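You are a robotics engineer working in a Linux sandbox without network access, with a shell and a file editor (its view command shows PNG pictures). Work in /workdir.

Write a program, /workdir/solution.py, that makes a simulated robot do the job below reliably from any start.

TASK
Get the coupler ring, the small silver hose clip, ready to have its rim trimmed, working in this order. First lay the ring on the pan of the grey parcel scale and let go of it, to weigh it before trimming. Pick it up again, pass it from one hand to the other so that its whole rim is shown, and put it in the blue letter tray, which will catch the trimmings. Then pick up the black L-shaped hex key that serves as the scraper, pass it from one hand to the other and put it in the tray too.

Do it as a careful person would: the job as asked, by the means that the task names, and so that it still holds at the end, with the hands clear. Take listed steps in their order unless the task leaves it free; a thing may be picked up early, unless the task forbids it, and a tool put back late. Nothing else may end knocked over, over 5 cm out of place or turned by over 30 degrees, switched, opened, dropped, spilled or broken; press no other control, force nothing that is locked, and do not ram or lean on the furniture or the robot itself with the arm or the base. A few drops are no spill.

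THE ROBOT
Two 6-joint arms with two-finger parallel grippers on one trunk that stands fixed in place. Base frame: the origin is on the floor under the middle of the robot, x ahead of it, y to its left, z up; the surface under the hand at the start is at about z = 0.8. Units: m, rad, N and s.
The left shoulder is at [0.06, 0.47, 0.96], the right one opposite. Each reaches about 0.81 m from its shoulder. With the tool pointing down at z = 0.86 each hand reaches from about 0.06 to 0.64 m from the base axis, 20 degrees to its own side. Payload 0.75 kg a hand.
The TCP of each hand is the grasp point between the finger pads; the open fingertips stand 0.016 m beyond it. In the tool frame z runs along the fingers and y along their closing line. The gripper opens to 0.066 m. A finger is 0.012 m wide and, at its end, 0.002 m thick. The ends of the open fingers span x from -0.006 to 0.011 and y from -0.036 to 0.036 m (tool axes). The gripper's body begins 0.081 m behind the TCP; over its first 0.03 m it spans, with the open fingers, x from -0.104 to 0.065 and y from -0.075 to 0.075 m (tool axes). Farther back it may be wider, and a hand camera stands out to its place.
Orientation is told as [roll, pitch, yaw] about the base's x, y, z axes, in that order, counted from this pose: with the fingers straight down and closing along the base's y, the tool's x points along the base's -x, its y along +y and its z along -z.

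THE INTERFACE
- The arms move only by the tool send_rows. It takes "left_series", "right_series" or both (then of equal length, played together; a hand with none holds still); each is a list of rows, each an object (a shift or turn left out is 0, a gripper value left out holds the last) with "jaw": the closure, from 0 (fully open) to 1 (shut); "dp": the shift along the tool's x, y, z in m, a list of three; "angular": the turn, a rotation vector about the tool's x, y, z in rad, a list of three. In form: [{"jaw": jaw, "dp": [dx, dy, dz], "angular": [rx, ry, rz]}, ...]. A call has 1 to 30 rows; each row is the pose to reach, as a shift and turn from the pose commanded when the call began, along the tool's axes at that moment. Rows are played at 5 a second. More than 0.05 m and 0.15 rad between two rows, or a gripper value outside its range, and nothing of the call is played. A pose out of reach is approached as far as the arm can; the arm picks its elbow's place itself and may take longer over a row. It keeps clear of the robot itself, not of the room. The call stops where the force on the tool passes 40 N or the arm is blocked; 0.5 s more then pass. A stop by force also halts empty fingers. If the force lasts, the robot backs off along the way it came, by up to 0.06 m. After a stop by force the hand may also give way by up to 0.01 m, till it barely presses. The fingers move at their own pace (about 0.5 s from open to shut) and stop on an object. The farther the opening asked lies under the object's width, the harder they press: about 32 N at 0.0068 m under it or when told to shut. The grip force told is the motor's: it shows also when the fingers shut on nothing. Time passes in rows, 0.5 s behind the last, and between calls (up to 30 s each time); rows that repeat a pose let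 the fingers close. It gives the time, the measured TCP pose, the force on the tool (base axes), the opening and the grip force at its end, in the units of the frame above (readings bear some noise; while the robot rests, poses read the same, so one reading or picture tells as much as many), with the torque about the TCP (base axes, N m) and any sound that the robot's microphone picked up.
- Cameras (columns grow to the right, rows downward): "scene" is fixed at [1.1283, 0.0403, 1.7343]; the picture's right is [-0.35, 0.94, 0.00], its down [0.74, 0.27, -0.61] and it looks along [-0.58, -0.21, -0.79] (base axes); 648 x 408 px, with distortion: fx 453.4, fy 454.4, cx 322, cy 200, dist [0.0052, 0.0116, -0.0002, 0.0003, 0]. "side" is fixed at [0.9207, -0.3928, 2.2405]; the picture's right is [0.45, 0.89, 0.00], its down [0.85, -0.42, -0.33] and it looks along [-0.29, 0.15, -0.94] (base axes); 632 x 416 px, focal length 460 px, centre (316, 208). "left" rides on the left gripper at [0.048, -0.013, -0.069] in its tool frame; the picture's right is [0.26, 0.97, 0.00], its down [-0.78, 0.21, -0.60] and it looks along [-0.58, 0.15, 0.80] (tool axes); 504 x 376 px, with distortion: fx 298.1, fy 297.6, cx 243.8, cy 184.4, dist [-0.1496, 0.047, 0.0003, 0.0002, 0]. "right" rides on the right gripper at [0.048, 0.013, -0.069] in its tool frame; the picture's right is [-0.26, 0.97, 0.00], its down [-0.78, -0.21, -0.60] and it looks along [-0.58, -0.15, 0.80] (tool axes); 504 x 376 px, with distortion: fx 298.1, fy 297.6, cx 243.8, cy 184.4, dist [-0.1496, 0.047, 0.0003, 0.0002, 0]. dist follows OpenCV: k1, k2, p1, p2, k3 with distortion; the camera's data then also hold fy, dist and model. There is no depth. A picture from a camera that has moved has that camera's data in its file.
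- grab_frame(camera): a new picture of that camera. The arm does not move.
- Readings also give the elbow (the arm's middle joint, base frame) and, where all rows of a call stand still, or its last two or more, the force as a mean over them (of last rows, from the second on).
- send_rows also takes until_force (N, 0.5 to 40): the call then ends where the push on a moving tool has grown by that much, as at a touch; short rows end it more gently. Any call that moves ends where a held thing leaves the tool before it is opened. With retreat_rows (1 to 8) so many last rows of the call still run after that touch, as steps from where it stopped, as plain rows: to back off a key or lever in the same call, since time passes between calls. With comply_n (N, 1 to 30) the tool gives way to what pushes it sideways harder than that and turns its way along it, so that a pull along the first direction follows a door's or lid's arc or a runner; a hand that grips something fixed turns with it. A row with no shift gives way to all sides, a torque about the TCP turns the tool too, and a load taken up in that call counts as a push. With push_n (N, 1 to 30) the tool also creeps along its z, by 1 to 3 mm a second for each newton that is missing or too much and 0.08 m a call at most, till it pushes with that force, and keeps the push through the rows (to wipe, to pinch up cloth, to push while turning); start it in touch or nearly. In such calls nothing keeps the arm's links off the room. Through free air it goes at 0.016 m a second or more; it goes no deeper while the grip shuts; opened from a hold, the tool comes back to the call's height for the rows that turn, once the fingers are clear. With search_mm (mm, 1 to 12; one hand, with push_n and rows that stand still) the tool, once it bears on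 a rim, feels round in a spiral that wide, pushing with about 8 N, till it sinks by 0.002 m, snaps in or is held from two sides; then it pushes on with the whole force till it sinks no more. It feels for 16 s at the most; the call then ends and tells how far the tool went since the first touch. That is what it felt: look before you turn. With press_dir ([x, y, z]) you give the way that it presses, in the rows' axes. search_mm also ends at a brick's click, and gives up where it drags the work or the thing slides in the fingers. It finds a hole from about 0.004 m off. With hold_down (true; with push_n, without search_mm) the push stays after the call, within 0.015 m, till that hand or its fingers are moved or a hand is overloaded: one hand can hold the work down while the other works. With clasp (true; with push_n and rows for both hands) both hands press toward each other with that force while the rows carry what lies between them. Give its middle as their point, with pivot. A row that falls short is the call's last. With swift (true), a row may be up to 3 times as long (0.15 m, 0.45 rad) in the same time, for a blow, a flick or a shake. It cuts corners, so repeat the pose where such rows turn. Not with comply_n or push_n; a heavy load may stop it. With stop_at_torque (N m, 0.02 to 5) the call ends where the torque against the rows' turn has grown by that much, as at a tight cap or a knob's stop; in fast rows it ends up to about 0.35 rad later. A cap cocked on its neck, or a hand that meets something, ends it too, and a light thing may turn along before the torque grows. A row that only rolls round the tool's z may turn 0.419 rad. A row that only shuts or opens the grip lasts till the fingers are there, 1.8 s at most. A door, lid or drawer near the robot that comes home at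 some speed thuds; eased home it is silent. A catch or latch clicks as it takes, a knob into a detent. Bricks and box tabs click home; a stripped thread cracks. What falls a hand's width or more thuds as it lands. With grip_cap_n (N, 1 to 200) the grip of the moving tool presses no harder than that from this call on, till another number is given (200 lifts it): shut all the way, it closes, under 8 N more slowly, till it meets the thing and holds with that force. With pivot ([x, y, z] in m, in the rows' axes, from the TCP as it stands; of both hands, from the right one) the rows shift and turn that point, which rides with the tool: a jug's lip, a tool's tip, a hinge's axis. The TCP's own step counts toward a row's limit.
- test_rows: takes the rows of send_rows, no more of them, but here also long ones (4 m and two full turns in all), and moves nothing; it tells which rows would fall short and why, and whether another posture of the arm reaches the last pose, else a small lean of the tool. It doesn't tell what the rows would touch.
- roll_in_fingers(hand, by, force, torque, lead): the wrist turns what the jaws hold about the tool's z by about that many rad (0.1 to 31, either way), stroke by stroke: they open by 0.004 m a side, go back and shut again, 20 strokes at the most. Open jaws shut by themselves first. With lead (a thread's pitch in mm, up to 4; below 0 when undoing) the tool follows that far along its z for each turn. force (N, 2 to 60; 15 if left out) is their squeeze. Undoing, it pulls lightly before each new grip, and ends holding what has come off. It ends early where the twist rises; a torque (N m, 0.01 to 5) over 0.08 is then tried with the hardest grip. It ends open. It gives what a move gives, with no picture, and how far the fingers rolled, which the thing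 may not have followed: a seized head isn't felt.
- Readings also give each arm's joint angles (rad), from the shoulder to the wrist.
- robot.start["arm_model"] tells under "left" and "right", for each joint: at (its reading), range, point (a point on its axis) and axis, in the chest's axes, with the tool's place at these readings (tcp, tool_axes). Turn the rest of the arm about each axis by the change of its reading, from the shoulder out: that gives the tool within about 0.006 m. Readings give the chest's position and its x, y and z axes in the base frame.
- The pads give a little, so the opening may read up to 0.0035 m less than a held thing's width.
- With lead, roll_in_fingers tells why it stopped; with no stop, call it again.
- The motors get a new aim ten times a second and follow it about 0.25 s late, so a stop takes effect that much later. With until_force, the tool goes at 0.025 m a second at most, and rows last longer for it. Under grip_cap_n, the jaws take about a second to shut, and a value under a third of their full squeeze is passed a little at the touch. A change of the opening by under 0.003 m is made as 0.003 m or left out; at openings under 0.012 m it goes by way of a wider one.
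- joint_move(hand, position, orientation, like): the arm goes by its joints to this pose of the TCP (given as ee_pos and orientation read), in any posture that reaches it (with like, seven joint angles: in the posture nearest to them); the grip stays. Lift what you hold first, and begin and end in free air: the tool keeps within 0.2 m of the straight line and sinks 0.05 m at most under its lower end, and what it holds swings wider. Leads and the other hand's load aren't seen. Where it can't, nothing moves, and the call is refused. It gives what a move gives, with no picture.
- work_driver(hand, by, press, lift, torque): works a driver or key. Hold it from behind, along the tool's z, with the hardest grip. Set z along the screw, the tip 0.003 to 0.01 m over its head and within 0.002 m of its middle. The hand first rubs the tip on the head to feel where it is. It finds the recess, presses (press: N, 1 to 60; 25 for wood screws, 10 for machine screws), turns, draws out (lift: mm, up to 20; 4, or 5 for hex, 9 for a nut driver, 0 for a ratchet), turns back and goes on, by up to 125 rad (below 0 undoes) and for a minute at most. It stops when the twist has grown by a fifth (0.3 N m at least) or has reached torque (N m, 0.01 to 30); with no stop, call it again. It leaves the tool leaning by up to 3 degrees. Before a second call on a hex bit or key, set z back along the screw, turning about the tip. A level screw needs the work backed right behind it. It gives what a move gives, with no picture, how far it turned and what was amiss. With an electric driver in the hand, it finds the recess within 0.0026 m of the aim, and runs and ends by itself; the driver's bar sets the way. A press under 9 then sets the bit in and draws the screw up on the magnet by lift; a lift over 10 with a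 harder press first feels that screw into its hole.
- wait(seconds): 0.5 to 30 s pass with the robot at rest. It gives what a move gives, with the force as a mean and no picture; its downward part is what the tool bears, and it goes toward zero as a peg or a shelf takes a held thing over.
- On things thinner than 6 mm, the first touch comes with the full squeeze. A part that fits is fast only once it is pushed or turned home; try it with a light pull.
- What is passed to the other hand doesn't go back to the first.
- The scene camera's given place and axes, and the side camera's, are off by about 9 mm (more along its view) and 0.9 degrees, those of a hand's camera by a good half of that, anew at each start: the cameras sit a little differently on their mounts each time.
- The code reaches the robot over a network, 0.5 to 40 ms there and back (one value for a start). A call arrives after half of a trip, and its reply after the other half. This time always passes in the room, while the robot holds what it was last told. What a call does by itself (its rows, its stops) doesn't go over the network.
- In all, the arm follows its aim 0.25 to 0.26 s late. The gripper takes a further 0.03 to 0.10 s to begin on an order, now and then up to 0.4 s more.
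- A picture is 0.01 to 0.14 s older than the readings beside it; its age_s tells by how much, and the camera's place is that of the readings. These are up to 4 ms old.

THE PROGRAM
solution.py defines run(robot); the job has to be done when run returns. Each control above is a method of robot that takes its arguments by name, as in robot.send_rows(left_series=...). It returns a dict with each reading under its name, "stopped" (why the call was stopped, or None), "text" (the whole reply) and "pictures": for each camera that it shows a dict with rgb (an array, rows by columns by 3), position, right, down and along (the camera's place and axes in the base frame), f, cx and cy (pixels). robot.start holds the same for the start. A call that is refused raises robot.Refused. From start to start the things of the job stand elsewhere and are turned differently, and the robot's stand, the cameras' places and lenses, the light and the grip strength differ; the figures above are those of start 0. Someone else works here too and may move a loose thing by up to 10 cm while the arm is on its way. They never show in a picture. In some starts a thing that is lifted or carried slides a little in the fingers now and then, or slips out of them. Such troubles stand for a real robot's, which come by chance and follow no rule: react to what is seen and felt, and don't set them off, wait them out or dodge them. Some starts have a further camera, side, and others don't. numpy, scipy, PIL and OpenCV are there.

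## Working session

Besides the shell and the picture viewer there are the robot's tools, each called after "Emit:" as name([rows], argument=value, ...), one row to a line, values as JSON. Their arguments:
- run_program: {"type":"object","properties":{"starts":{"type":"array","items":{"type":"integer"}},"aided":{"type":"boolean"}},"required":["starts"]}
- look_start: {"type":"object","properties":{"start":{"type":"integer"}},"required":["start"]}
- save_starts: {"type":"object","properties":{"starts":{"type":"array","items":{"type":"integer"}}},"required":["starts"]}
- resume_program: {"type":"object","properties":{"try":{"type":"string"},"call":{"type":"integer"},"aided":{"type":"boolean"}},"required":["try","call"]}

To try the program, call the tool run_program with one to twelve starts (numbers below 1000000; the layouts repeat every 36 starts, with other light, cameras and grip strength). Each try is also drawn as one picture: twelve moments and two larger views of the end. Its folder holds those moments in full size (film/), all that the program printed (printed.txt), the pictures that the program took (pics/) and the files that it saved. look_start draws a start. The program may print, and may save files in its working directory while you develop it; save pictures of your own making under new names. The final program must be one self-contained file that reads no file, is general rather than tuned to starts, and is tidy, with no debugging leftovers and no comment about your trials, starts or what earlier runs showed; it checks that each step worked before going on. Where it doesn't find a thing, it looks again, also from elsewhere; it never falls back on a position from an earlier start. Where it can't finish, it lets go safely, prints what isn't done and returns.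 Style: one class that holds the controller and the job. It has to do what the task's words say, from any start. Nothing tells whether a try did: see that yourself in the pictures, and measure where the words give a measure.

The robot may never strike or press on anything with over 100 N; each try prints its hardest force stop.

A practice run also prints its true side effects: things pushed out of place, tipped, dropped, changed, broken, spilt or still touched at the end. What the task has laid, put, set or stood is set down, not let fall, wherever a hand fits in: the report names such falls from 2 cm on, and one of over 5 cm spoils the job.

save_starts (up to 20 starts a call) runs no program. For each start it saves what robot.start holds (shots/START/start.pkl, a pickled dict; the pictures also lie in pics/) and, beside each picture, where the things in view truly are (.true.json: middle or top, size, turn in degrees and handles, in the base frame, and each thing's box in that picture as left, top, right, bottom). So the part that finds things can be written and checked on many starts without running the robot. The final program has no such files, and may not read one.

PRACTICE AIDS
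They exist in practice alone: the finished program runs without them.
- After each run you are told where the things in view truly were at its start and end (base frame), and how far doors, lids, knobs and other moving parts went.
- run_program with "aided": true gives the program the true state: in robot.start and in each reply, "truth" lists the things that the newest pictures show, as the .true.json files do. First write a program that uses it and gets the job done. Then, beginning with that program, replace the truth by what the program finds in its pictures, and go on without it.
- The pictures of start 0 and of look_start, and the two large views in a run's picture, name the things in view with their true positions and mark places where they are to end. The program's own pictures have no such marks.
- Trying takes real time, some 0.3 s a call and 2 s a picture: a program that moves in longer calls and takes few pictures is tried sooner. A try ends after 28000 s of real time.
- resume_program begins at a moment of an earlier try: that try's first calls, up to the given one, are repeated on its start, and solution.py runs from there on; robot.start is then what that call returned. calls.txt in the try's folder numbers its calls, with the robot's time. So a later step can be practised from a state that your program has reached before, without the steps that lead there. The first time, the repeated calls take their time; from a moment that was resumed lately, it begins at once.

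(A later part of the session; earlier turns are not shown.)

```bash
cd /workdir && cat src/e_job.py
```

```text
# ---------------------------------------------------------------- the controller and the job

class RingAndKeyJob:
    """Drives the two arms through the job. A step that goes wrong raises RuntimeError and is tried again."""

    def __init__(self, robot):
        self.robot = robot
        self.ring, self.key, self.scale, self.tray = describe_things()
        self.tool, self.opening, self.mount = {}, {}, {}
        self.read(robot.start)
        self.aim = dict(self.tool)
        self.lag = {hand: JOINT_LAG.copy() for hand in HANDS}
        self.held = dict.fromkeys(HANDS)
        self.in_hand = dict.fromkeys(HANDS)
        self.camera_on_tool = {hand: np.linalg.inv(self.tool[hand]) @ make_view(robot.start["pictures"][hand]).pose
                               for hand in HANDS}
        self.scene_error = np.zeros(3)

    # ---- the job

    def run(self):
        steps = [("getting ready", self.get_ready),
                 ("weighing the ring", self.weigh_ring),
                 ("passing the ring and putting it in the tray", lambda: self.deliver(self.ring)),
                 ("passing the key and putting it in the tray", lambda: self.deliver(self.key)),
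                 ("checking the tray", self.check_tray)]
        while steps and self.attempt(*steps[0]):
            print("Done:", steps.pop(0)[0])
        self.attempt("clearing the hands", self.clear_hands)
        if steps:
            print("Not done:", "; ".join(name for name, _ in steps))

    def attempt(self, name, step):
        for number in range(ATTEMPTS):
            try:
                if number:
                    self.recover()
                step()
                return True
            except (RuntimeError, self.robot.Refused) as trouble:
                print(f"Trouble in {name}: {trouble}")
        return False

    def get_ready(self):
        for hand in HANDS:
            self.take_aim(hand)
            self.calibrate(hand)
        scene = make_view(self.robot.start["pictures"]["scene"])
        self.first_sight(self.scale, scene, [0.42, 0.0], (0.2, 0.5))
        self.first_sight(self.tray, scene, [0.65, 0.0], (0.25, 0.45))
        self.survey(self.nearest_hand(self.tray.pose[:3, 3]), self.tray)
        self.survey(OTHER[self.tray.surveyor], self.scale)
        for thing in (self.ring, self.key):
            thing.pose = self.scene_guesses(scene, thing)[0]

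    def weigh_ring(self):
        ring = self.ring
        hand = self.holder(ring)
        if hand is None:
            self.find(ring)
            giver = OTHER[min(HANDS, key=lambda h: self.plan_place(h, ring, self.tray).cost)]
            plans = {h: self.plan_place(h, ring, self.scale) for h in HANDS}
            hand = min(HANDS, key=lambda h: plans[h].cost + min(self.plan_grip(h, ring).cost, TOO_COSTLY)
                       + (h != giver) * 0.7 * TOO_COSTLY)
            self.survey(hand, self.scale)
            self.fetch(hand, ring, tilt=min(self.plan_place(hand, ring, self.scale).tilt, 0.6))
        self.put(hand, ring, self.scale)
        self.read(self.robot.wait(seconds=3))

    def deliver(self, thing):
        if self.holder(thing) is None:
            self.find(thing)
            if thing.receiver and self.plan_grip(thing.receiver, thing).cost < TOO_COSTLY:
                self.pick_up(thing.receiver, thing)
            elif thing.receiver and self.lies_in(thing, self.tray):
                return
            else:
                receiver = min(HANDS, key=lambda h: 2 * self.plan_place(h, thing, self.tray).cost
                               + min(self.plan_grip(OTHER[h], thing, for_passing=True).cost, TOO_COSTLY))
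                self.survey(receiver, self.tray)
                thing.receiver = None
                self.fetch(OTHER[receiver], thing, for_passing=True)
        if self.holder(thing) != thing.receiver:
            self.hand_over(self.holder(thing), thing)
        self.put(thing.receiver, thing, self.tray)

    def check_tray(self):
        for thing in (self.ring, self.key):
            if self.holder(thing) is None:
                self.find(thing)
            if self.holder(thing) or not self.lies_in(thing, self.tray):
                self.deliver(thing)

    def recover(self):
        """After trouble: one hand at most keeps each thing, and both hands rise."""
        for hand in HANDS:
            if self.held[hand] is None:
                self.set_opening(hand, max(self.opening[hand], min(self.opening[hand] + 0.016, FULL_OPENING)))
                self.withdraw(hand)
        for hand in HANDS:
            if self.held[hand]:
                self.withdraw(hand)

    def clear_hands(self):
        for hand in HANDS:
            if self.held[hand]:
                self.set_aside(hand, self.held[hand], hand)
            self.park(hand)

    # ---- picking up, passing and setting down

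    def fetch(self, hand, thing, tilt=0.0, for_passing=False):
        """Gets the thing into the hand; where it lies awkwardly for that, it is first laid better."""
        if self.plan_grip(hand, thing, for_passing).cost > TOO_COSTLY:
            mover = min(HANDS, key=lambda h: self.plan_grip(h, thing).cost + (h != hand) * TOO_COSTLY / 2)
            self.pick_up(mover, thing)
            self.set_aside(mover, thing, hand)
            self.find(thing)
        self.pick_up(hand, thing, tilt, for_passing)

    def pick_up(self, hand, thing, tilt=0.0, for_passing=False):
        self.make_room(hand)
        plan = self.plan_grip(hand, thing, for_passing, tilt)
        standoffs = [0.1, 0.04, 0.014]
        for _ in range(8):
            if plan.cost > 3 * TOO_COSTLY:
                raise RuntimeError(f"the {hand} hand can't get at the {thing.name}")
            if not standoffs:
                break
            standoff = standoffs[0]
            self.set_opening(hand, FULL_OPENING if standoff > 0.02 else thing.opening)
            back = plan.pose @ pose_of([0.25 * standoff, 0, 0])
            self.move(hand, shifted(back, standoff * (UP - 0.6 * plan.pose[:3, 2] * [1, 1, 0])), 0.002 + 0.05 * standoff)
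            self.look_closer(hand, thing, standoff)
            before, plan = plan, self.plan_grip(hand, thing, for_passing, tilt, plan.pose if standoff < 0.1 else None)
            if angle_between(before.pose, plan.pose) > 0.25 and standoff < 0.1:
                standoffs = [0.04, 0.014]
            elif distance(before.pose, plan.pose) < 0.004 + 0.4 * standoff:
                standoffs.pop(0)
        else:
            raise RuntimeError(f"the {hand} hand doesn't settle over the {thing.name}")
        self.touch_down(hand, plan.pose, 0.009)
        if self.tool[hand][2, 3] > plan.pose[2, 3] + 0.011:
            raise RuntimeError(f"the {hand} hand met something above the {thing.name}")
        self.grasp(hand, thing, np.linalg.inv(plan.pose) @ thing.pose)
        self.withdraw(hand)
        if thing is self.ring:
            self.check_ring_in_hand(hand)

    def check_ring_in_hand(self, hand):
        view = self.look(hand)
        fit = refit(view, self.ring, self.tool[hand] @ self.in_hand[hand], 0.008, 0.08)
        if fit.support > self.ring.borne_out:
            self.in_hand[hand] = np.linalg.inv(self.tool[hand]) @ housing_turn(view, fit.pose)

    def hand_over(self, giver, thing):
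        receiver = OTHER[giver]
        pitch = np.clip(self.plan_place(receiver, thing, self.tray).tilt, 0.2, 0.4)
        offered, taking = self.plan_meeting(giver, thing, pitch)
        self.set_opening(receiver, FULL_OPENING)
        if distance(self.tool[receiver], pose_of(MEETING_POINT)) < 0.25:
            self.park(receiver)
        self.move(giver, offered, 0.01)
        seen = self.tool[giver] @ self.in_hand[giver]
        self.move(receiver, self.taking_pose(thing, seen, taking, pitch) @ pose_of([0, 0, -0.11]), 0.02)
        for standoff, slack in ((0.06, 0.033), (0.03, 0.015), (0.0, 0.01), (0.0, 0.006)):
            self.move(receiver, self.taking_pose(thing, seen, taking, pitch) @ pose_of([0, 0, -standoff]), 0.002 + 0.05 * standoff)
            pivots = [turn(y=angle) for angle in span(0.3 if slack > 0.02 else 0, 0.3)]
            fit = refit(self.look(receiver), thing, seen, slack, 0.06, pivots if thing is self.key else [np.eye(3)])
            self.check_hold(giver)
            if fit.support < thing.borne_out:
                raise RuntimeError(f"the {receiver} hand doesn't see the {thing.name} in the other hand")
            seen = fit.pose
            if not standoff and distance(self.taking_pose(thing, seen, taking, pitch), self.tool[receiver]) < 0.0025:
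                break
        self.move(receiver, self.taking_pose(thing, seen, taking, pitch), 0.0015)
        self.grasp(receiver, thing, np.linalg.inv(self.tool[receiver]) @ seen)
        self.held[giver], thing.receiver = None, receiver
        self.set_opening(giver, FULL_OPENING)
        self.withdraw(giver)
        self.park(giver)
        self.check_hold(receiver)

    def put(self, hand, thing, box):
        """Sets the held thing down on the scale or in the tray and sees that it lies there."""
        self.make_room(hand)
        self.track(box)
        self.set_down(hand, thing, self.plan_place(hand, thing, box))
        self.find(thing, hand)
        if not self.lies_in(thing, box):
            raise RuntimeError(f"the {thing.name} hasn't come to lie in its place at the {box.name}")

    def set_aside(self, hand, thing, for_hand):
        self.make_room(hand)
        self.set_down(hand, thing, self.plan_place(hand, thing, None, for_hand))

    def set_down(self, hand, thing, plan):
        if plan.cost > 3 * TOO_COSTLY:
            raise RuntimeError(f"the {hand} hand can't reach a place for the {thing.name}")
        self.move(hand, shifted(plan.pose, 0.09 * UP), 0.006)
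        self.touch_down(hand, plan.pose, 0.022)
        if self.tool[hand][2, 3] > plan.pose[2, 3] + 0.019:
            raise RuntimeError(f"the {hand} hand met something on its way down")
        self.drive(hand, shifted(self.tool[hand], 0.001 * UP), learn=False)
        self.held[hand], thing.pose = None, self.lying(thing, self.tool[hand] @ self.in_hand[hand])
        self.set_opening(hand, min(self.opening[hand] + 0.016, FULL_OPENING))
        self.withdraw(hand)

    def grasp(self, hand, thing, in_hand):
        for _ in range(3):
            if self.set_opening(hand, 0.0):
                break
        if not thing.widths[0] < self.opening[hand] < thing.widths[1]:
            raise RuntimeError(f"the {hand} hand shut to {self.opening[hand]:.4f} m, so not on the {thing.name}")
        self.held[hand], self.in_hand[hand] = thing, in_hand

    def holder(self, thing):
        return next((hand for hand in HANDS if self.held[hand] is thing), None)

    def check_hold(self, hand):
        thing = self.held[hand]
        if thing and self.opening[hand] < thing.widths[0] * 0.8:
            self.held[hand], thing.pose = None, self.lying(thing, self.tool[hand] @ self.in_hand[hand])
            self.read(self.robot.wait(seconds=2))
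            raise RuntimeError(f"the {thing.name} slipped out of the {hand} hand")

    # ---- planning

    def nearest_hand(self, point):
        return min(HANDS, key=lambda hand: np.linalg.norm(point - SHOULDER[hand]))

    def surface_at(self, points):
        height = np.full(np.shape(points)[:-1], TABLE_Z)
        for box in (self.scale, self.tray):
            height = np.where(beyond(box.pose, box.size[:2] / 2, points) < 0, TABLE_Z + box.floor, height)
        return height

    def lying(self, thing, pose):
        """The pose that the thing takes when it lies flat below this one."""
        pose = levelled(pose, to_base(pose, thing.middle))
        return shifted(pose, (self.surface_at(to_base(pose, thing.middle)) + thing.height / 2 - pose[2, 3]) * UP)

    def lies_in(self, thing, box):
        return beyond(box.pose, box.inner, to_base(thing.pose, thing.middle)) < 0

    def obstacles(self, points, apart_from):
        """For all that stands up from the table: how far the points are beside it, and its top."""
        yield points[..., 0] - PLATE_EDGE, PLATE_Z
        yield beyond(self.scale.pose, SCALE_SIZE[:2] / 2, points), TABLE_Z + SCALE_SIZE[2]
        yield np.abs(beyond(self.tray.pose, TRAY_SIZE[:2] / 2 - 0.003, points)) - 0.003, TABLE_Z + TRAY_SIZE[2]
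        for thing in (self.ring, self.key):
            if thing is not apart_from and thing.pose is not None and self.holder(thing) is None:
                body = to_base(self.lying(thing, thing.pose), thing.body)
                yield cKDTree(body[:, :2]).query(points[..., :2])[0] - 0.003, body[:, 2].max()

    def best_plan(self, hand, thing, poses, costs, floors, opening, load=np.zeros((0, 3))):
        """The cheapest tool pose over surfaces at these heights, with the arm's strain and all that is in the way."""
        costs = costs + strain(hand, poses)
        kept = np.argsort(costs)[:6000]
        poses, costs, floors = poses[kept], costs[kept], np.broadcast_to(floors, costs.shape)[kept]
        points = to_base(poses, np.vstack([BODY_POINTS, finger_points(opening), load]))
        gap = points[:, :len(BODY_POINTS), 2].min(1) - floors + 0.004
        for beside, top in self.obstacles(points, thing):
            gap = np.where(top > floors + 0.003, np.minimum(gap, np.maximum(beside, points[..., 2] - top).min(1)), gap)
        costs = costs + excess(0.025 - gap, 0.008) + excess(0.006 - gap, 0.0015)
        pose = poses[costs.argmin()]
        return SimpleNamespace(pose=pose, cost=costs.min(), tilt=np.arcsin(-pose[2, 0]))

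    def plan_grip(self, hand, thing, for_passing=False, tilt=0.0, like=None):
        """The best grip on a lying thing; like is a tool pose whose turn should be kept."""
        lying = self.lying(thing, thing.pose)
        poses, costs = ring_grips(lying) if thing is self.ring else key_grips(lying, for_passing)
        costs = costs + excess(tilt + np.arcsin(poses[:, 2, 0]), 0.1) * (tilt > 0)
        if like is not None:
            costs = costs + np.minimum(15 * angle_between(poses, like), 5) + 50 * np.linalg.norm(poses[:, :2, 3] - like[:2, 3], axis=1)
        plan = self.best_plan(hand, thing, poses, costs, lying[2, 3] - thing.height / 2, thing.opening)
        plan.pose = shifted(plan.pose, (to_base(thing.pose, thing.pivot) - to_base(lying, thing.pivot)))
        return plan

    def plan_place(self, hand, thing, box, for_hand=None):
        """The best tool pose for setting a thing down on a box or, with no box, anywhere handy for for_hand.

        For a thing that the hand doesn't hold yet, it takes a grip at whatever tilt suits the place.
        """
        if box:
            spots = to_base(box.pose, grid(span(box.inner[0], 0.008 if box is self.scale else 0.012), span(box.inner[1], 0.008 if box is self.scale else 0.012), [0.0]))
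        else:
            spots = grid(np.arange(0.25, 0.55, 0.025), span(0.4, 0.025), [0.0])
        reach = np.linalg.norm((spots - SHOULDER[hand])[:, :2], axis=1)
        spots = spots[reach < max(reach.min() + 0.1, 0.63)]
< truncated lines 292-335 >
...ng in taking_grips(thing):
            in_giver = self.in_hand[giver] @ taking
            crossing = np.degrees(np.arccos(min(abs(in_giver[1, 1]), 1.0)))
            if in_giver[2, 2] > 0:
                continue
            cost = 0.0
            if thing is self.ring:
                cost = (np.interp(housing_angle(np.eye(4), taking[:3, 1]), [0, 15, 45, 58], [3, 6, 6, 0])
                        + excess(75 - crossing, 12) + excess(58 - crossing, 3))
            for yaw in span(0.5, 0.25):
                square = turn(z=SIDE[giver] * np.pi / 2 + yaw) @ turn(y=np.pi / 2) @ turn(z=np.pi)
                pose = pose_of(MEETING_POINT, square) @ np.linalg.inv(taking)
                offered = pose @ np.linalg.inv(self.in_hand[giver])
                roll = joints_for(giver, offered)[5] - joints_for(giver, self.tool[giver])[5]
                options.append((cost + strain(giver, offered) + strain(receiver, self.taking_pose(thing, pose, taking, pitch))
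                                + 4 * yaw ** 2 + 0.1 * abs(roll) + excess(0.3 - to_base(offered, BODY_POINTS)[:, 0].min(), 0.05), offered, taking))
        return min(options, key=lambda option: option[0])[1:]

    # ---- looking

    def look(self, camera):
        picture = self.robot.grab_frame(camera=camera)["pictures"][camera]
        if camera not in HANDS:
            return make_view(picture)
        self.tool[camera] = make_view(picture).pose @ np.linalg.inv(self.camera_on_tool[camera])
        view = make_view(picture, self.mount[camera])
        mask_fingers(view, self.tool[camera], self.opening[camera])
        return view

    def calibrate(self, hand):
        """Finds how the hand's camera sits on its mount from where it shows the fingers."""
        self.set_opening(hand, FULL_OPENING)
        for _ in range(3):
            picture = self.robot.grab_frame(camera=hand)["pictures"][hand]
            fit = camera_mount(picture, make_view(picture).pose @ np.linalg.inv(self.camera_on_tool[hand]), self.opening[hand])
            if fit.support > 0.7:
                self.mount[hand] = fit.mount
                return
            self.drive(hand, shifted(self.tool[hand], [0.03, SIDE[hand] * 0.04, 0.0]))
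        raise RuntimeError(f"the {hand} camera doesn't show the fingers clearly")

    def first_sight(self, box, scene, centre, half):
        """Finds the scale or the tray in the scene camera's picture, if need be with the arms drawn aside."""
        for _ in range(2):
            fit = find_box(scene, box, centre, half)
            fit = find_box(scene, box, fit.pose[:2, 3], (0.1, 0.1))
            if fit.support > 0.45:
                box.pose = box.in_scene = pose_of([*fit.pose[:2, 3], TABLE_Z], turn(z=yaw_of(fit.pose[:3, 0])))
                return
            for hand in HANDS:
                self.drive(hand, self.parking_pose(hand))
            scene = self.look("scene")
        raise RuntimeError(f"the {box.name} isn't to be seen")

    def track(self, box):
        """Follows the scale or the tray with the scene camera, in case it has been moved."""
        scene = self.look("scene")
        stayed = fit_outline(scene, box.outline, box.in_scene, [0.002] * 3 + [0.01] * 3, (3, 2), box.signed, box.image(scene))
        if stayed.support < 0.6:
            fit = find_box(scene, box, box.in_scene[:2, 3], (0.14, 0.14))
            if fit.support > max(stayed.support + 0.15, 0.5):
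                now = pose_of([*fit.pose[:2, 3], TABLE_Z], turn(z=yaw_of(fit.pose[:3, 0])))
                box.pose, box.in_scene = shifted(now, box.pose[:3, 3] - box.in_scene[:3, 3]), now
                box.surveyor = None

    def survey(self, hand, box):
        """Measures the place of the scale or the tray with the camera of the hand that is to work there."""
        if box.surveyor == hand:
            return
        self.make_room(hand)
        self.set_opening(hand, FULL_OPENING)
        heading = yaw_of(box.pose[:3, 3] - SHOULDER[hand])
        for turned in (0.0, 0.5, -0.5):
            ahead = turn(z=heading + turned)[:, 0]
            self.move(hand, pose_of(box.pose[:3, 3] - ahead * box.size[0] * 0.55 + 0.22 * UP, tool_rotation(heading + turned)), 0.02)
            fit = find_box(self.look(hand), box, box.pose[:2, 3], (0.085, 0.085), yaw_of(box.pose[:3, 0]) + span(0.12, 0.04), 0.04)
            if fit.support > 0.55 and fit.shown > 0.3:
                pose = levelled(fit.pose, self.tool[hand][:3, 3])
                box.pose, box.surveyor = pose_of([*pose[:2, 3], TABLE_Z], box.pose[:3, :3]), hand
                self.scene_error = box.pose[:3, 3] - box.in_scene[:3, 3]
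                return
            self.track(box)
        raise RuntimeError(f"the {hand} hand's camera doesn't find the {box.name}")

    def scene_guesses(self, scene, thing):
        """Where the scene camera makes out the thing, the likeliest place first."""
        plane = pose_of([0.5, 0.0, TABLE_Z + thing.height / 2])
        poses = [shifted(pose, self.scene_error) for pose, _ in thing.candidates(scene, plane, (0.38, 0.62), 12)]
        return [pose for pose in poses if to_base(pose, thing.middle)[0] > PLATE_EDGE] or poses

    def search_spots(self, thing):
        """Where to look for a thing: where it was, where the scene camera sees it, and then all over the table."""
        yield to_base(thing.pose, thing.middle)
        for hand in HANDS:
            self.park(hand)
        for box in (self.scale, self.tray):
            self.track(box)
        for pose in self.scene_guesses(self.look("scene"), thing)[:3]:
            yield to_base(pose, thing.middle)
        spots = grid([0.25, 0.4, 0.55, 0.7], span(0.4, 0.2), [TABLE_Z])
        yield from spots[np.argsort(np.linalg.norm(spots - to_base(thing.pose, thing.middle), axis=1))]

    def find(self, thing, hand=None):
        """Finds a lying thing with a hand's camera."""
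        best = None
        for spot in self.search_spots(thing):
            hand = hand or min(HANDS, key=lambda h: max(np.linalg.norm((spot - SHOULDER[h])[:2]), 0.6) + 0.1 * distance(self.tool[h], pose_of(spot)))
            self.make_room(hand)
            self.set_opening(hand, FULL_OPENING)
            heading = yaw_of(spot - SHOULDER[hand]) if spot[0] > 0.27 else -SIDE[hand] * 0.5
            self.move(hand, pose_of([*spot[:2], self.surface_at(spot) + 0.17], tool_rotation(heading)) @ pose_of([0.04, 0, 0]), 0.03)
            fit = self.sight(self.look(hand), thing, spot)
            if fit.quality > thing.sure:
                thing.pose = fit.pose
                return
            best, hand = max(best or fit, fit, key=lambda f: f.quality), None
        if best.quality < thing.sure / 2:
            raise RuntimeError(f"the {thing.name} isn't to be seen")
        thing.pose = best.pose

    def sight(self, view, thing, spot):
        """The best fit of a thing that lies on the table, the scale or in the tray, somewhere about a spot."""
        heights = [TABLE_Z] + [TABLE_Z + self.scale.floor] * int(beyond(self.scale.pose, SCALE_SIZE[:2] / 2, spot) < 0.03)
        fits = []
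        for height in heights:
            for pose, score in thing.candidates(view, pose_of([*spot[:2], height + thing.height / 2]), (0.2, 0.2), 3):
                fit = fit_outline(view, thing.outline, pose, [0.01, 0.01, 0.008, 0.03, 0.03, 0.1], (4, 2, 2), thing.signed)
                fit.quality = score * fit.support * (to_base(fit.pose, thing.middle)[0] > PLATE_EDGE)
                fit.pose = housing_turn(view, fit.pose) if thing is self.ring else fit.pose
                fits.append(fit)
        return max(fits, key=lambda fit: fit.quality)

    def look_closer(self, hand, thing, standoff):
        """Measures a lying thing anew from a hand that hovers over it."""
        view = self.look(hand)
        lying = self.lying(thing, thing.pose)
        expected = shifted(lying, to_base(thing.pose, thing.pivot) - to_base(lying, thing.pivot))
        if thing is self.key or standoff > 0.05:
            expected[2, 3] = lying[2, 3]
        fit = refit(view, thing, expected, 0.006 + 0.25 * standoff, 0.04)
        if fit.support < thing.borne_out or fit.shown < 0.25:
            raise RuntimeError(f"the {thing.name} is no longer where it was")
        thing.pose = housing_turn(view, fit.pose) if thing is self.ring else fit.pose

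    # ---- moving

    def read(self, reply):
        for hand in HANDS:
            rotation = Rotation.from_euler("xyz", reply[f"{hand}_orientation"]).as_matrix() @ FINGERS_DOWN
            self.tool[hand] = pose_of(reply[f"{hand}_ee_pos"], rotation)
            self.opening[hand] = reply[f"{hand}_gripper_width"]

    def take_aim(self, hand):
        """Sets the commanded pose to the measured one, so that rows start from a known pose."""
        aim = self.tool[hand]
        angles = Rotation.from_matrix(aim[:3, :3] @ FINGERS_DOWN).as_euler("xyz")
        self.aim[hand] = aim
        self.read(self.robot.joint_move(hand=hand, position=aim[:3, 3].tolist(), orientation=angles.tolist()))

    def play(self, hand, aims, **row_extras):
        """Sends tool aims as rows, and tells whether all were played in full."""
        for first in range(0, len(aims), 20):
            steps = np.linalg.inv(self.aim[hand]) @ np.array(aims[first:first + 20])
            rows = [dict(dp=step[:3, 3].tolist(), angular=rotation_vector(step[:3, :3]).tolist(), **row_extras) for step in steps]
            reply = self.robot.send_rows(**{f"{hand}_series": rows})
            self.read(reply)
            self.aim[hand] = self.tool[hand] if reply["stopped"] else self.aim[hand] @ steps[-1]
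            fell_short = "out of reach" in reply["text"]
            if fell_short:
                self.take_aim(hand)
            for holder in HANDS:
                self.check_hold(holder)
            if reply["stopped"] or fell_short:
                return False
        return True

    def set_opening(self, hand, opening):
        if opening and abs(opening - self.opening[hand]) < 0.002:
            return True
        return self.play(hand, [self.aim[hand]], jaw=float(1 - opening / FULL_OPENING))

    def drive(self, hand, goal, learn=True, path=None):
        """One move to the goal, with each joint's aim leading it by the lag that it showed last."""
        path = joint_path(hand, self.tool[hand], goal) if path is None else path
        rising = path[-1] > path[-12]
        moving = np.ptp(path, axis=0) > 0.0012
        lag = self.lag[hand]
        lead = np.where(moving, np.where(np.gradient(path, axis=0) > 0, lag[0], lag[1]), lag.mean(0))
        lead[-6:] = np.where(moving, np.where(rising, lag[0], lag[1]), lag.mean(0))
        aims, last = [], self.aim[hand]
        for index, joints in enumerate(path + lead):
            aim = pose_for(hand, np.minimum(joints, [9, 9, -0.1, 3.03, 2.19, 3.03]))
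            left = distance(aim, goal) + 0.3 * angle_between(aim, goal)
            size = max(distance(aim, last) / 0.03, angle_between(aim, last) / 0.09) / np.clip(left / 0.08, 0.4, 1)
            if size > 1 or index == len(path) - 1:
                parts = int(max(distance(aim, last) / 0.048, angle_between(aim, last) / 0.145)) + 1
                step = np.linalg.inv(last) @ aim
                aims += [last @ pose_of(step[:3, 3] * k / parts, turn(*rotation_vector(step[:3, :3]) * k / parts)) for k in range(1, parts + 1)]
                last = aim
        played = self.play(hand, aims + aims[-1:] * (len(aims) > 1))
        if played and learn:
            shown = np.clip(joints_for(hand, self.aim[hand]) - joints_for(hand, self.tool[hand]), JOINT_LAG[1] - 0.04, JOINT_LAG[0] + 0.04)
            lag[0] = np.where(moving & rising, shown, lag[0])
            lag[1] = np.where(moving & ~rising, shown, lag[1])
        return played

    def move(self, hand, goal, tolerance):
        """Goes to the goal, or as near as the arm reaches, over all that is in the way."""
        goal = pulled_in(hand, goal)
        for _ in range(6):
            if distance(self.tool[hand], goal) < tolerance and angle_between(self.tool[hand], goal) < 0.015 + 5 * tolerance:
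                return
            if not self.drive(hand, goal, path=self.clear_path(hand, goal)) and distance(self.tool[hand], goal) > tolerance + 0.01:
                raise RuntimeError(f"the {hand} arm was stopped on its way")

    def clear_path(self, hand, goal):
        """The joint path to a goal, arched where the hand would pass close over something."""
        path = joint_path(hand, self.tool[hand], goal)
        if distance(self.tool[hand], goal) < 0.08 and angle_between(self.tool[hand], goal) < 0.35:
            return path
        poses = np.array([pose_for(hand, joints) for joints in path])
        load = [to_base(self.in_hand[hand], self.held[hand].body)] if self.held[hand] else []
        points = to_base(poses, np.vstack([BODY_POINTS, finger_points(self.opening[hand])] + load))
        short = TABLE_Z + 0.03 - points[..., 2].min(1)
        for beside, top in self.obstacles(points, None):
            short = np.maximum(short, np.where(beside < 0.03, top + 0.025 - points[..., 2], -1).max(1))
        arch = np.sin(np.linspace(0, np.pi, len(path)))
        lift = np.clip((short / np.maximum(arch, 0.3))[6:-6].max(), 0, 0.08)
        return np.array([joints_for(hand, pulled_in(hand, shifted(pose, lift * up * UP))) for pose, up in zip(poses, arch)]) if lift else path

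    def touch_down(self, hand, goal, start):
        """Lowers the hand from a height over the goal in short steps till the surface stops it."""
        self.move(hand, shifted(goal, start * UP), 0.002)
        step = 0.004
        while self.tool[hand][2, 3] > goal[2, 3] - 0.025:
            height, lag = self.tool[hand][2, 3], self.lag[hand].copy()
            if not self.drive(hand, pulled_in(hand, pose_of([*goal[:2, 3], height - step], goal[:3, :3]))):
                return
            sunk = height - self.tool[hand][2, 3]
            if sunk < 0.7 * step:
                self.lag[hand] = lag
            if sunk < 0.0015 and step > 0.004:
                return
            step = 0.004 if sunk > 0.002 else 0.007
        raise RuntimeError(f"the {hand} hand found no surface")

    def withdraw(self, hand):
        """Draws the hand away from what it worked at: up from the table, or back from the other hand."""
        tool = self.tool[hand]
        if tool[2, 2] > -0.55:
            self.move(hand, tool @ pose_of([0, 0, -0.07]), 0.02)
        elif tool[2, 3] < 0.91:
            self.move(hand, pose_of([*tool[:2, 3], 0.925], tool[:3, :3]), 0.015)

    def parking_pose(self, hand):
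        return pose_of([0.25, SIDE[hand] * 0.44, 1.03], tool_rotation(-SIDE[hand] * 0.2))

    def park(self, hand):
        self.withdraw(hand) if self.tool[hand][2, 3] < 0.91 else None
        self.move(hand, self.parking_pose(hand), 0.04)

    def make_room(self, hand):
        self.park(OTHER[hand])


def run(robot):
    RingAndKeyJob(robot).run()
```

```bash
cd /workdir && sed -n 286,340p src/e_job.py; cat src/d_grips.py
```

```text
        if box:
            spots = to_base(box.pose, grid(span(box.inner[0], 0.008 if box is self.scale else 0.012), span(box.inner[1], 0.008 if box is self.scale else 0.012), [0.0]))
        else:
            spots = grid(np.arange(0.25, 0.55, 0.025), span(0.4, 0.025), [0.0])
        reach = np.linalg.norm((spots - SHOULDER[hand])[:, :2], axis=1)
        spots = spots[reach < max(reach.min() + 0.1, 0.63)]
        spots[:, 2] = self.surface_at(spots)
        heading = yaw_of(spots.mean(0) - SHOULDER[hand])
        steepest = 0.95 if box is self.scale else 0.55
        poses, costs, floors = [], [], []
        for turned, tilt in product(span(2.4, 0.2), np.arange(-0.35, steepest, 0.07)):
            rotation = tool_rotation(heading + turned, tilt)
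            in_hand = self.in_hand[hand] if self.held[hand] is thing else self.likely_hold(thing, tilt)
            load = to_base(in_hand, thing.body)
            slant = np.arccos(min(abs((rotation @ in_hand[:3, 2])[2]), 1.0))
            if slant > 0.6 and self.held[hand] is thing and abs(tilt) > 0.04:
                continue
            lowest = (np.vstack([load, finger_points(0.004)[:4]]) @ rotation.T)[:, 2].min()
            tools = pose_of(spots - rotation @ [PAD_MIDDLE, 0, TIP_Z] * [1, 1, 0] - lowest * UP, rotation)
            body = to_base(tools, load)
            cost = (tilt / 0.35) ** 2 + 0.1 * turned ** 2 + min((slant / 0.2) ** 2, 10)
            if box:
                outside = beyond(box.pose, box.inner, body).max(1)
                cost = cost + excess(outside + 0.035, 0.02) + excess(outside + 0.002, 0.002)
            else:
                ground = self.surface_at(body + 0.5 * (body - body.mean(1, keepdims=True)))
                away = np.linalg.norm((to_base(tools, [to_base(in_hand, thing.pivot)])[:, 0] - SHOULDER[for_hand])[:, :2], axis=1)
                cost = (cost + 100 * (np.ptp(ground, axis=1) > 0) + 100 * (beyond(self.tray.pose, TRAY_SIZE[:2] / 2, spots) < 0.05)
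                        + 4 * (spots[:, 2] > TABLE_Z) + excess(away - 0.56, 0.02) + excess(0.26 - body[..., 0].min(1), 0.01)
                        + 5 * np.linalg.norm(spots[:, :2] - self.tool[hand][:2, 3], axis=1))
            poses.append(tools), costs.append(cost), floors.append(spots[:, 2])
        load = to_base(self.in_hand[hand], thing.body) if self.held[hand] is thing else np.zeros((0, 3))
        return self.best_plan(hand, thing, np.concatenate(poses), np.concatenate(costs), np.concatenate(floors),
                              thing.widths[1] + 0.008, load)

    def likely_hold(self, thing, tilt):
        """Where a thing will lie in a hand that takes it square, pitched by this tilt."""
        return np.linalg.inv(self.taking_pose(thing, np.eye(4), taking_grips(thing)[0], tilt))

    def taking_pose(self, thing, pose, taking, pitch):
        """The receiving tool's pose for one of the taking grips, pitched about its closing line."""
        on_housing = thing is self.ring and housing_angle(np.eye(4), taking[:3, 1]) < 30
        depth = 0.0065 if thing is self.ring else 0.009
        return (pose @ pose_of([0.003 * on_housing, 0, 0]) @ taking @ pose_of(rotation=turn(y=-pitch))
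                @ pose_of([-PAD_MIDDLE, 0, depth - TIP_Z]))

    def plan_meeting(self, giver, thing, pitch):
        """The giver's pose for the hand-over, and the grip that the receiver is to take."""
        receiver, options = OTHER[giver], []
        for taking in taking_grips(thing):
            in_giver = self.in_hand[giver] @ taking
            crossing = np.degrees(np.arccos(min(abs(in_giver[1, 1]), 1.0)))
            if in_giver[2, 2] > 0:
                continue
            cost = 0.0

# ---------------------------------------------------------------- things and grips

def describe_things():
    """The ring, the key, the scale and the tray; their poses are filled in as they are seen."""
    angles = np.radians(np.arange(0, 360, 30))
    rim = np.column_stack([np.cos(angles), np.sin(angles), 0 * angles]) * (RING_RADIUS + RING_WALL)
    ring = SimpleNamespace(
        name="ring", outline=ring_outline, candidates=ring_candidates, signed=False, sure=0.13, borne_out=0.35,
        middle=np.zeros(3), pivot=np.zeros(3), height=RING_HEIGHT, widths=(0.038, 0.053), opening=FULL_OPENING,
        body=np.vstack([rim + side * RING_HEIGHT / 2 * UP for side in (-1, 1)] + [[0, 0, 0], [0.028, 0, 0]]),
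        pose=None, receiver=None)
    key = SimpleNamespace(
        name="key", outline=key_outline, candidates=key_candidates, signed=True, sure=0.55, borne_out=0.45,
        middle=np.array([0.055, 0.008, 0]), pivot=np.array([KEY_GIVER_AT, 0, 0]), height=KEY_THICK,
        widths=(0.002, 0.009), opening=0.024,
        body=np.vstack([key_axis(0.01)[::2] + side * KEY_THICK / 2 * UP for side in (-1, 1)] + [key_axis()[-1]]),
        pose=None, receiver=None)
    scale = SimpleNamespace(name="scale", outline=scale_outline, image=lambda view: view.light, signed=False,
                            size=SCALE_SIZE, inner=PAN_HALF, floor=SCALE_SIZE[2], pose=None, surveyor=None)
    tray = SimpleNamespace(name="tray", outline=tray_outline, image=not_blue, signed=True,
                           size=TRAY_SIZE, inner=TRAY_INNER_HALF, floor=TRAY_FLOOR, pose=None, surveyor=None)
    return ring, key, scale, tray


def standing_grip(point, height, rotation):
    """The tool pose with its pads about a point at this height over a surface, and its tips on that surface."""
    slope = np.abs(rotation[2])
    depth = max((height - (PAD_X[1] - PAD_X[0]) / 2 * slope[0]) / slope[2], 0.0)
    return pose_of(point - rotation @ [PAD_MIDDLE, 0, TIP_Z - depth], rotation)


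def housing_angle(ring, closing):
    return np.degrees(np.arccos(np.clip(np.abs(closing @ ring[:3, 0]), 0, 1)))


def ring_grips(ring):
    """Grips across the ring with their costs; the best leave the housing just clear, so a second hand fits too."""
    grips, costs = [], []
    for heading, tilt in product(np.radians(np.arange(0, 360, 8)), np.radians(np.arange(-25, 55, 5))):
        grips.append(standing_grip(ring[:3, 3], RING_HEIGHT / 2, tool_rotation(heading, tilt)))
        costs.append(np.interp(housing_angle(ring, grips[-1][:3, 1]), [0, 15, 45, 58, 64, 90], [4, 6, 6, 0, 0, 1.5])
                     + (tilt / 0.35) ** 2 + 0.3 * (tilt < 0))
    return np.array(grips), np.array(costs)


def key_grips(key, for_passing):
    """Grips on the key with their costs; for passing, only those at its straight end."""
    places = [([KEY_GIVER_AT, 0, 0], 0)]
    if not for_passing:
        places += [([x, 0, 0], 0) for x in (0.035, 0.055, 0.072)] + [([KEY_LONG, 0.023, 0], 1)]
    grips, costs = [], []
    for (point, axis), back, tilt, lean in product(places, (0, np.pi), span(0.44, 0.088), span(0.26, 0.087)):
        rotation = tool_rotation(yaw_of(key[:3, axis]) + back, tilt, lean)
        grips.append(standing_grip(to_base(key, point), KEY_THICK / 2, rotation))
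        costs.append((tilt / 0.25) ** 2 + (lean / 0.12) ** 2 + 0.5 * (back > 0)
                     + (0 if for_passing else 20 * abs(point[0] - 0.055)))
    return np.array(grips), np.array(costs)


def taking_grips(thing):
    """The receiving hand's grips in the thing's frame, square to its plane and from either side of it."""
    if thing.name == "key":
        return [pose_of([KEY_RECEIVER_AT, 0, 0], turn(z=np.pi) @ turn(x=flip)) for flip in (0, np.pi)]
    return [pose_of(rotation=turn(z=roll) @ turn(x=flip)) for roll in np.radians(np.arange(0, 360, 4)) for flip in (0, np.pi)]
```

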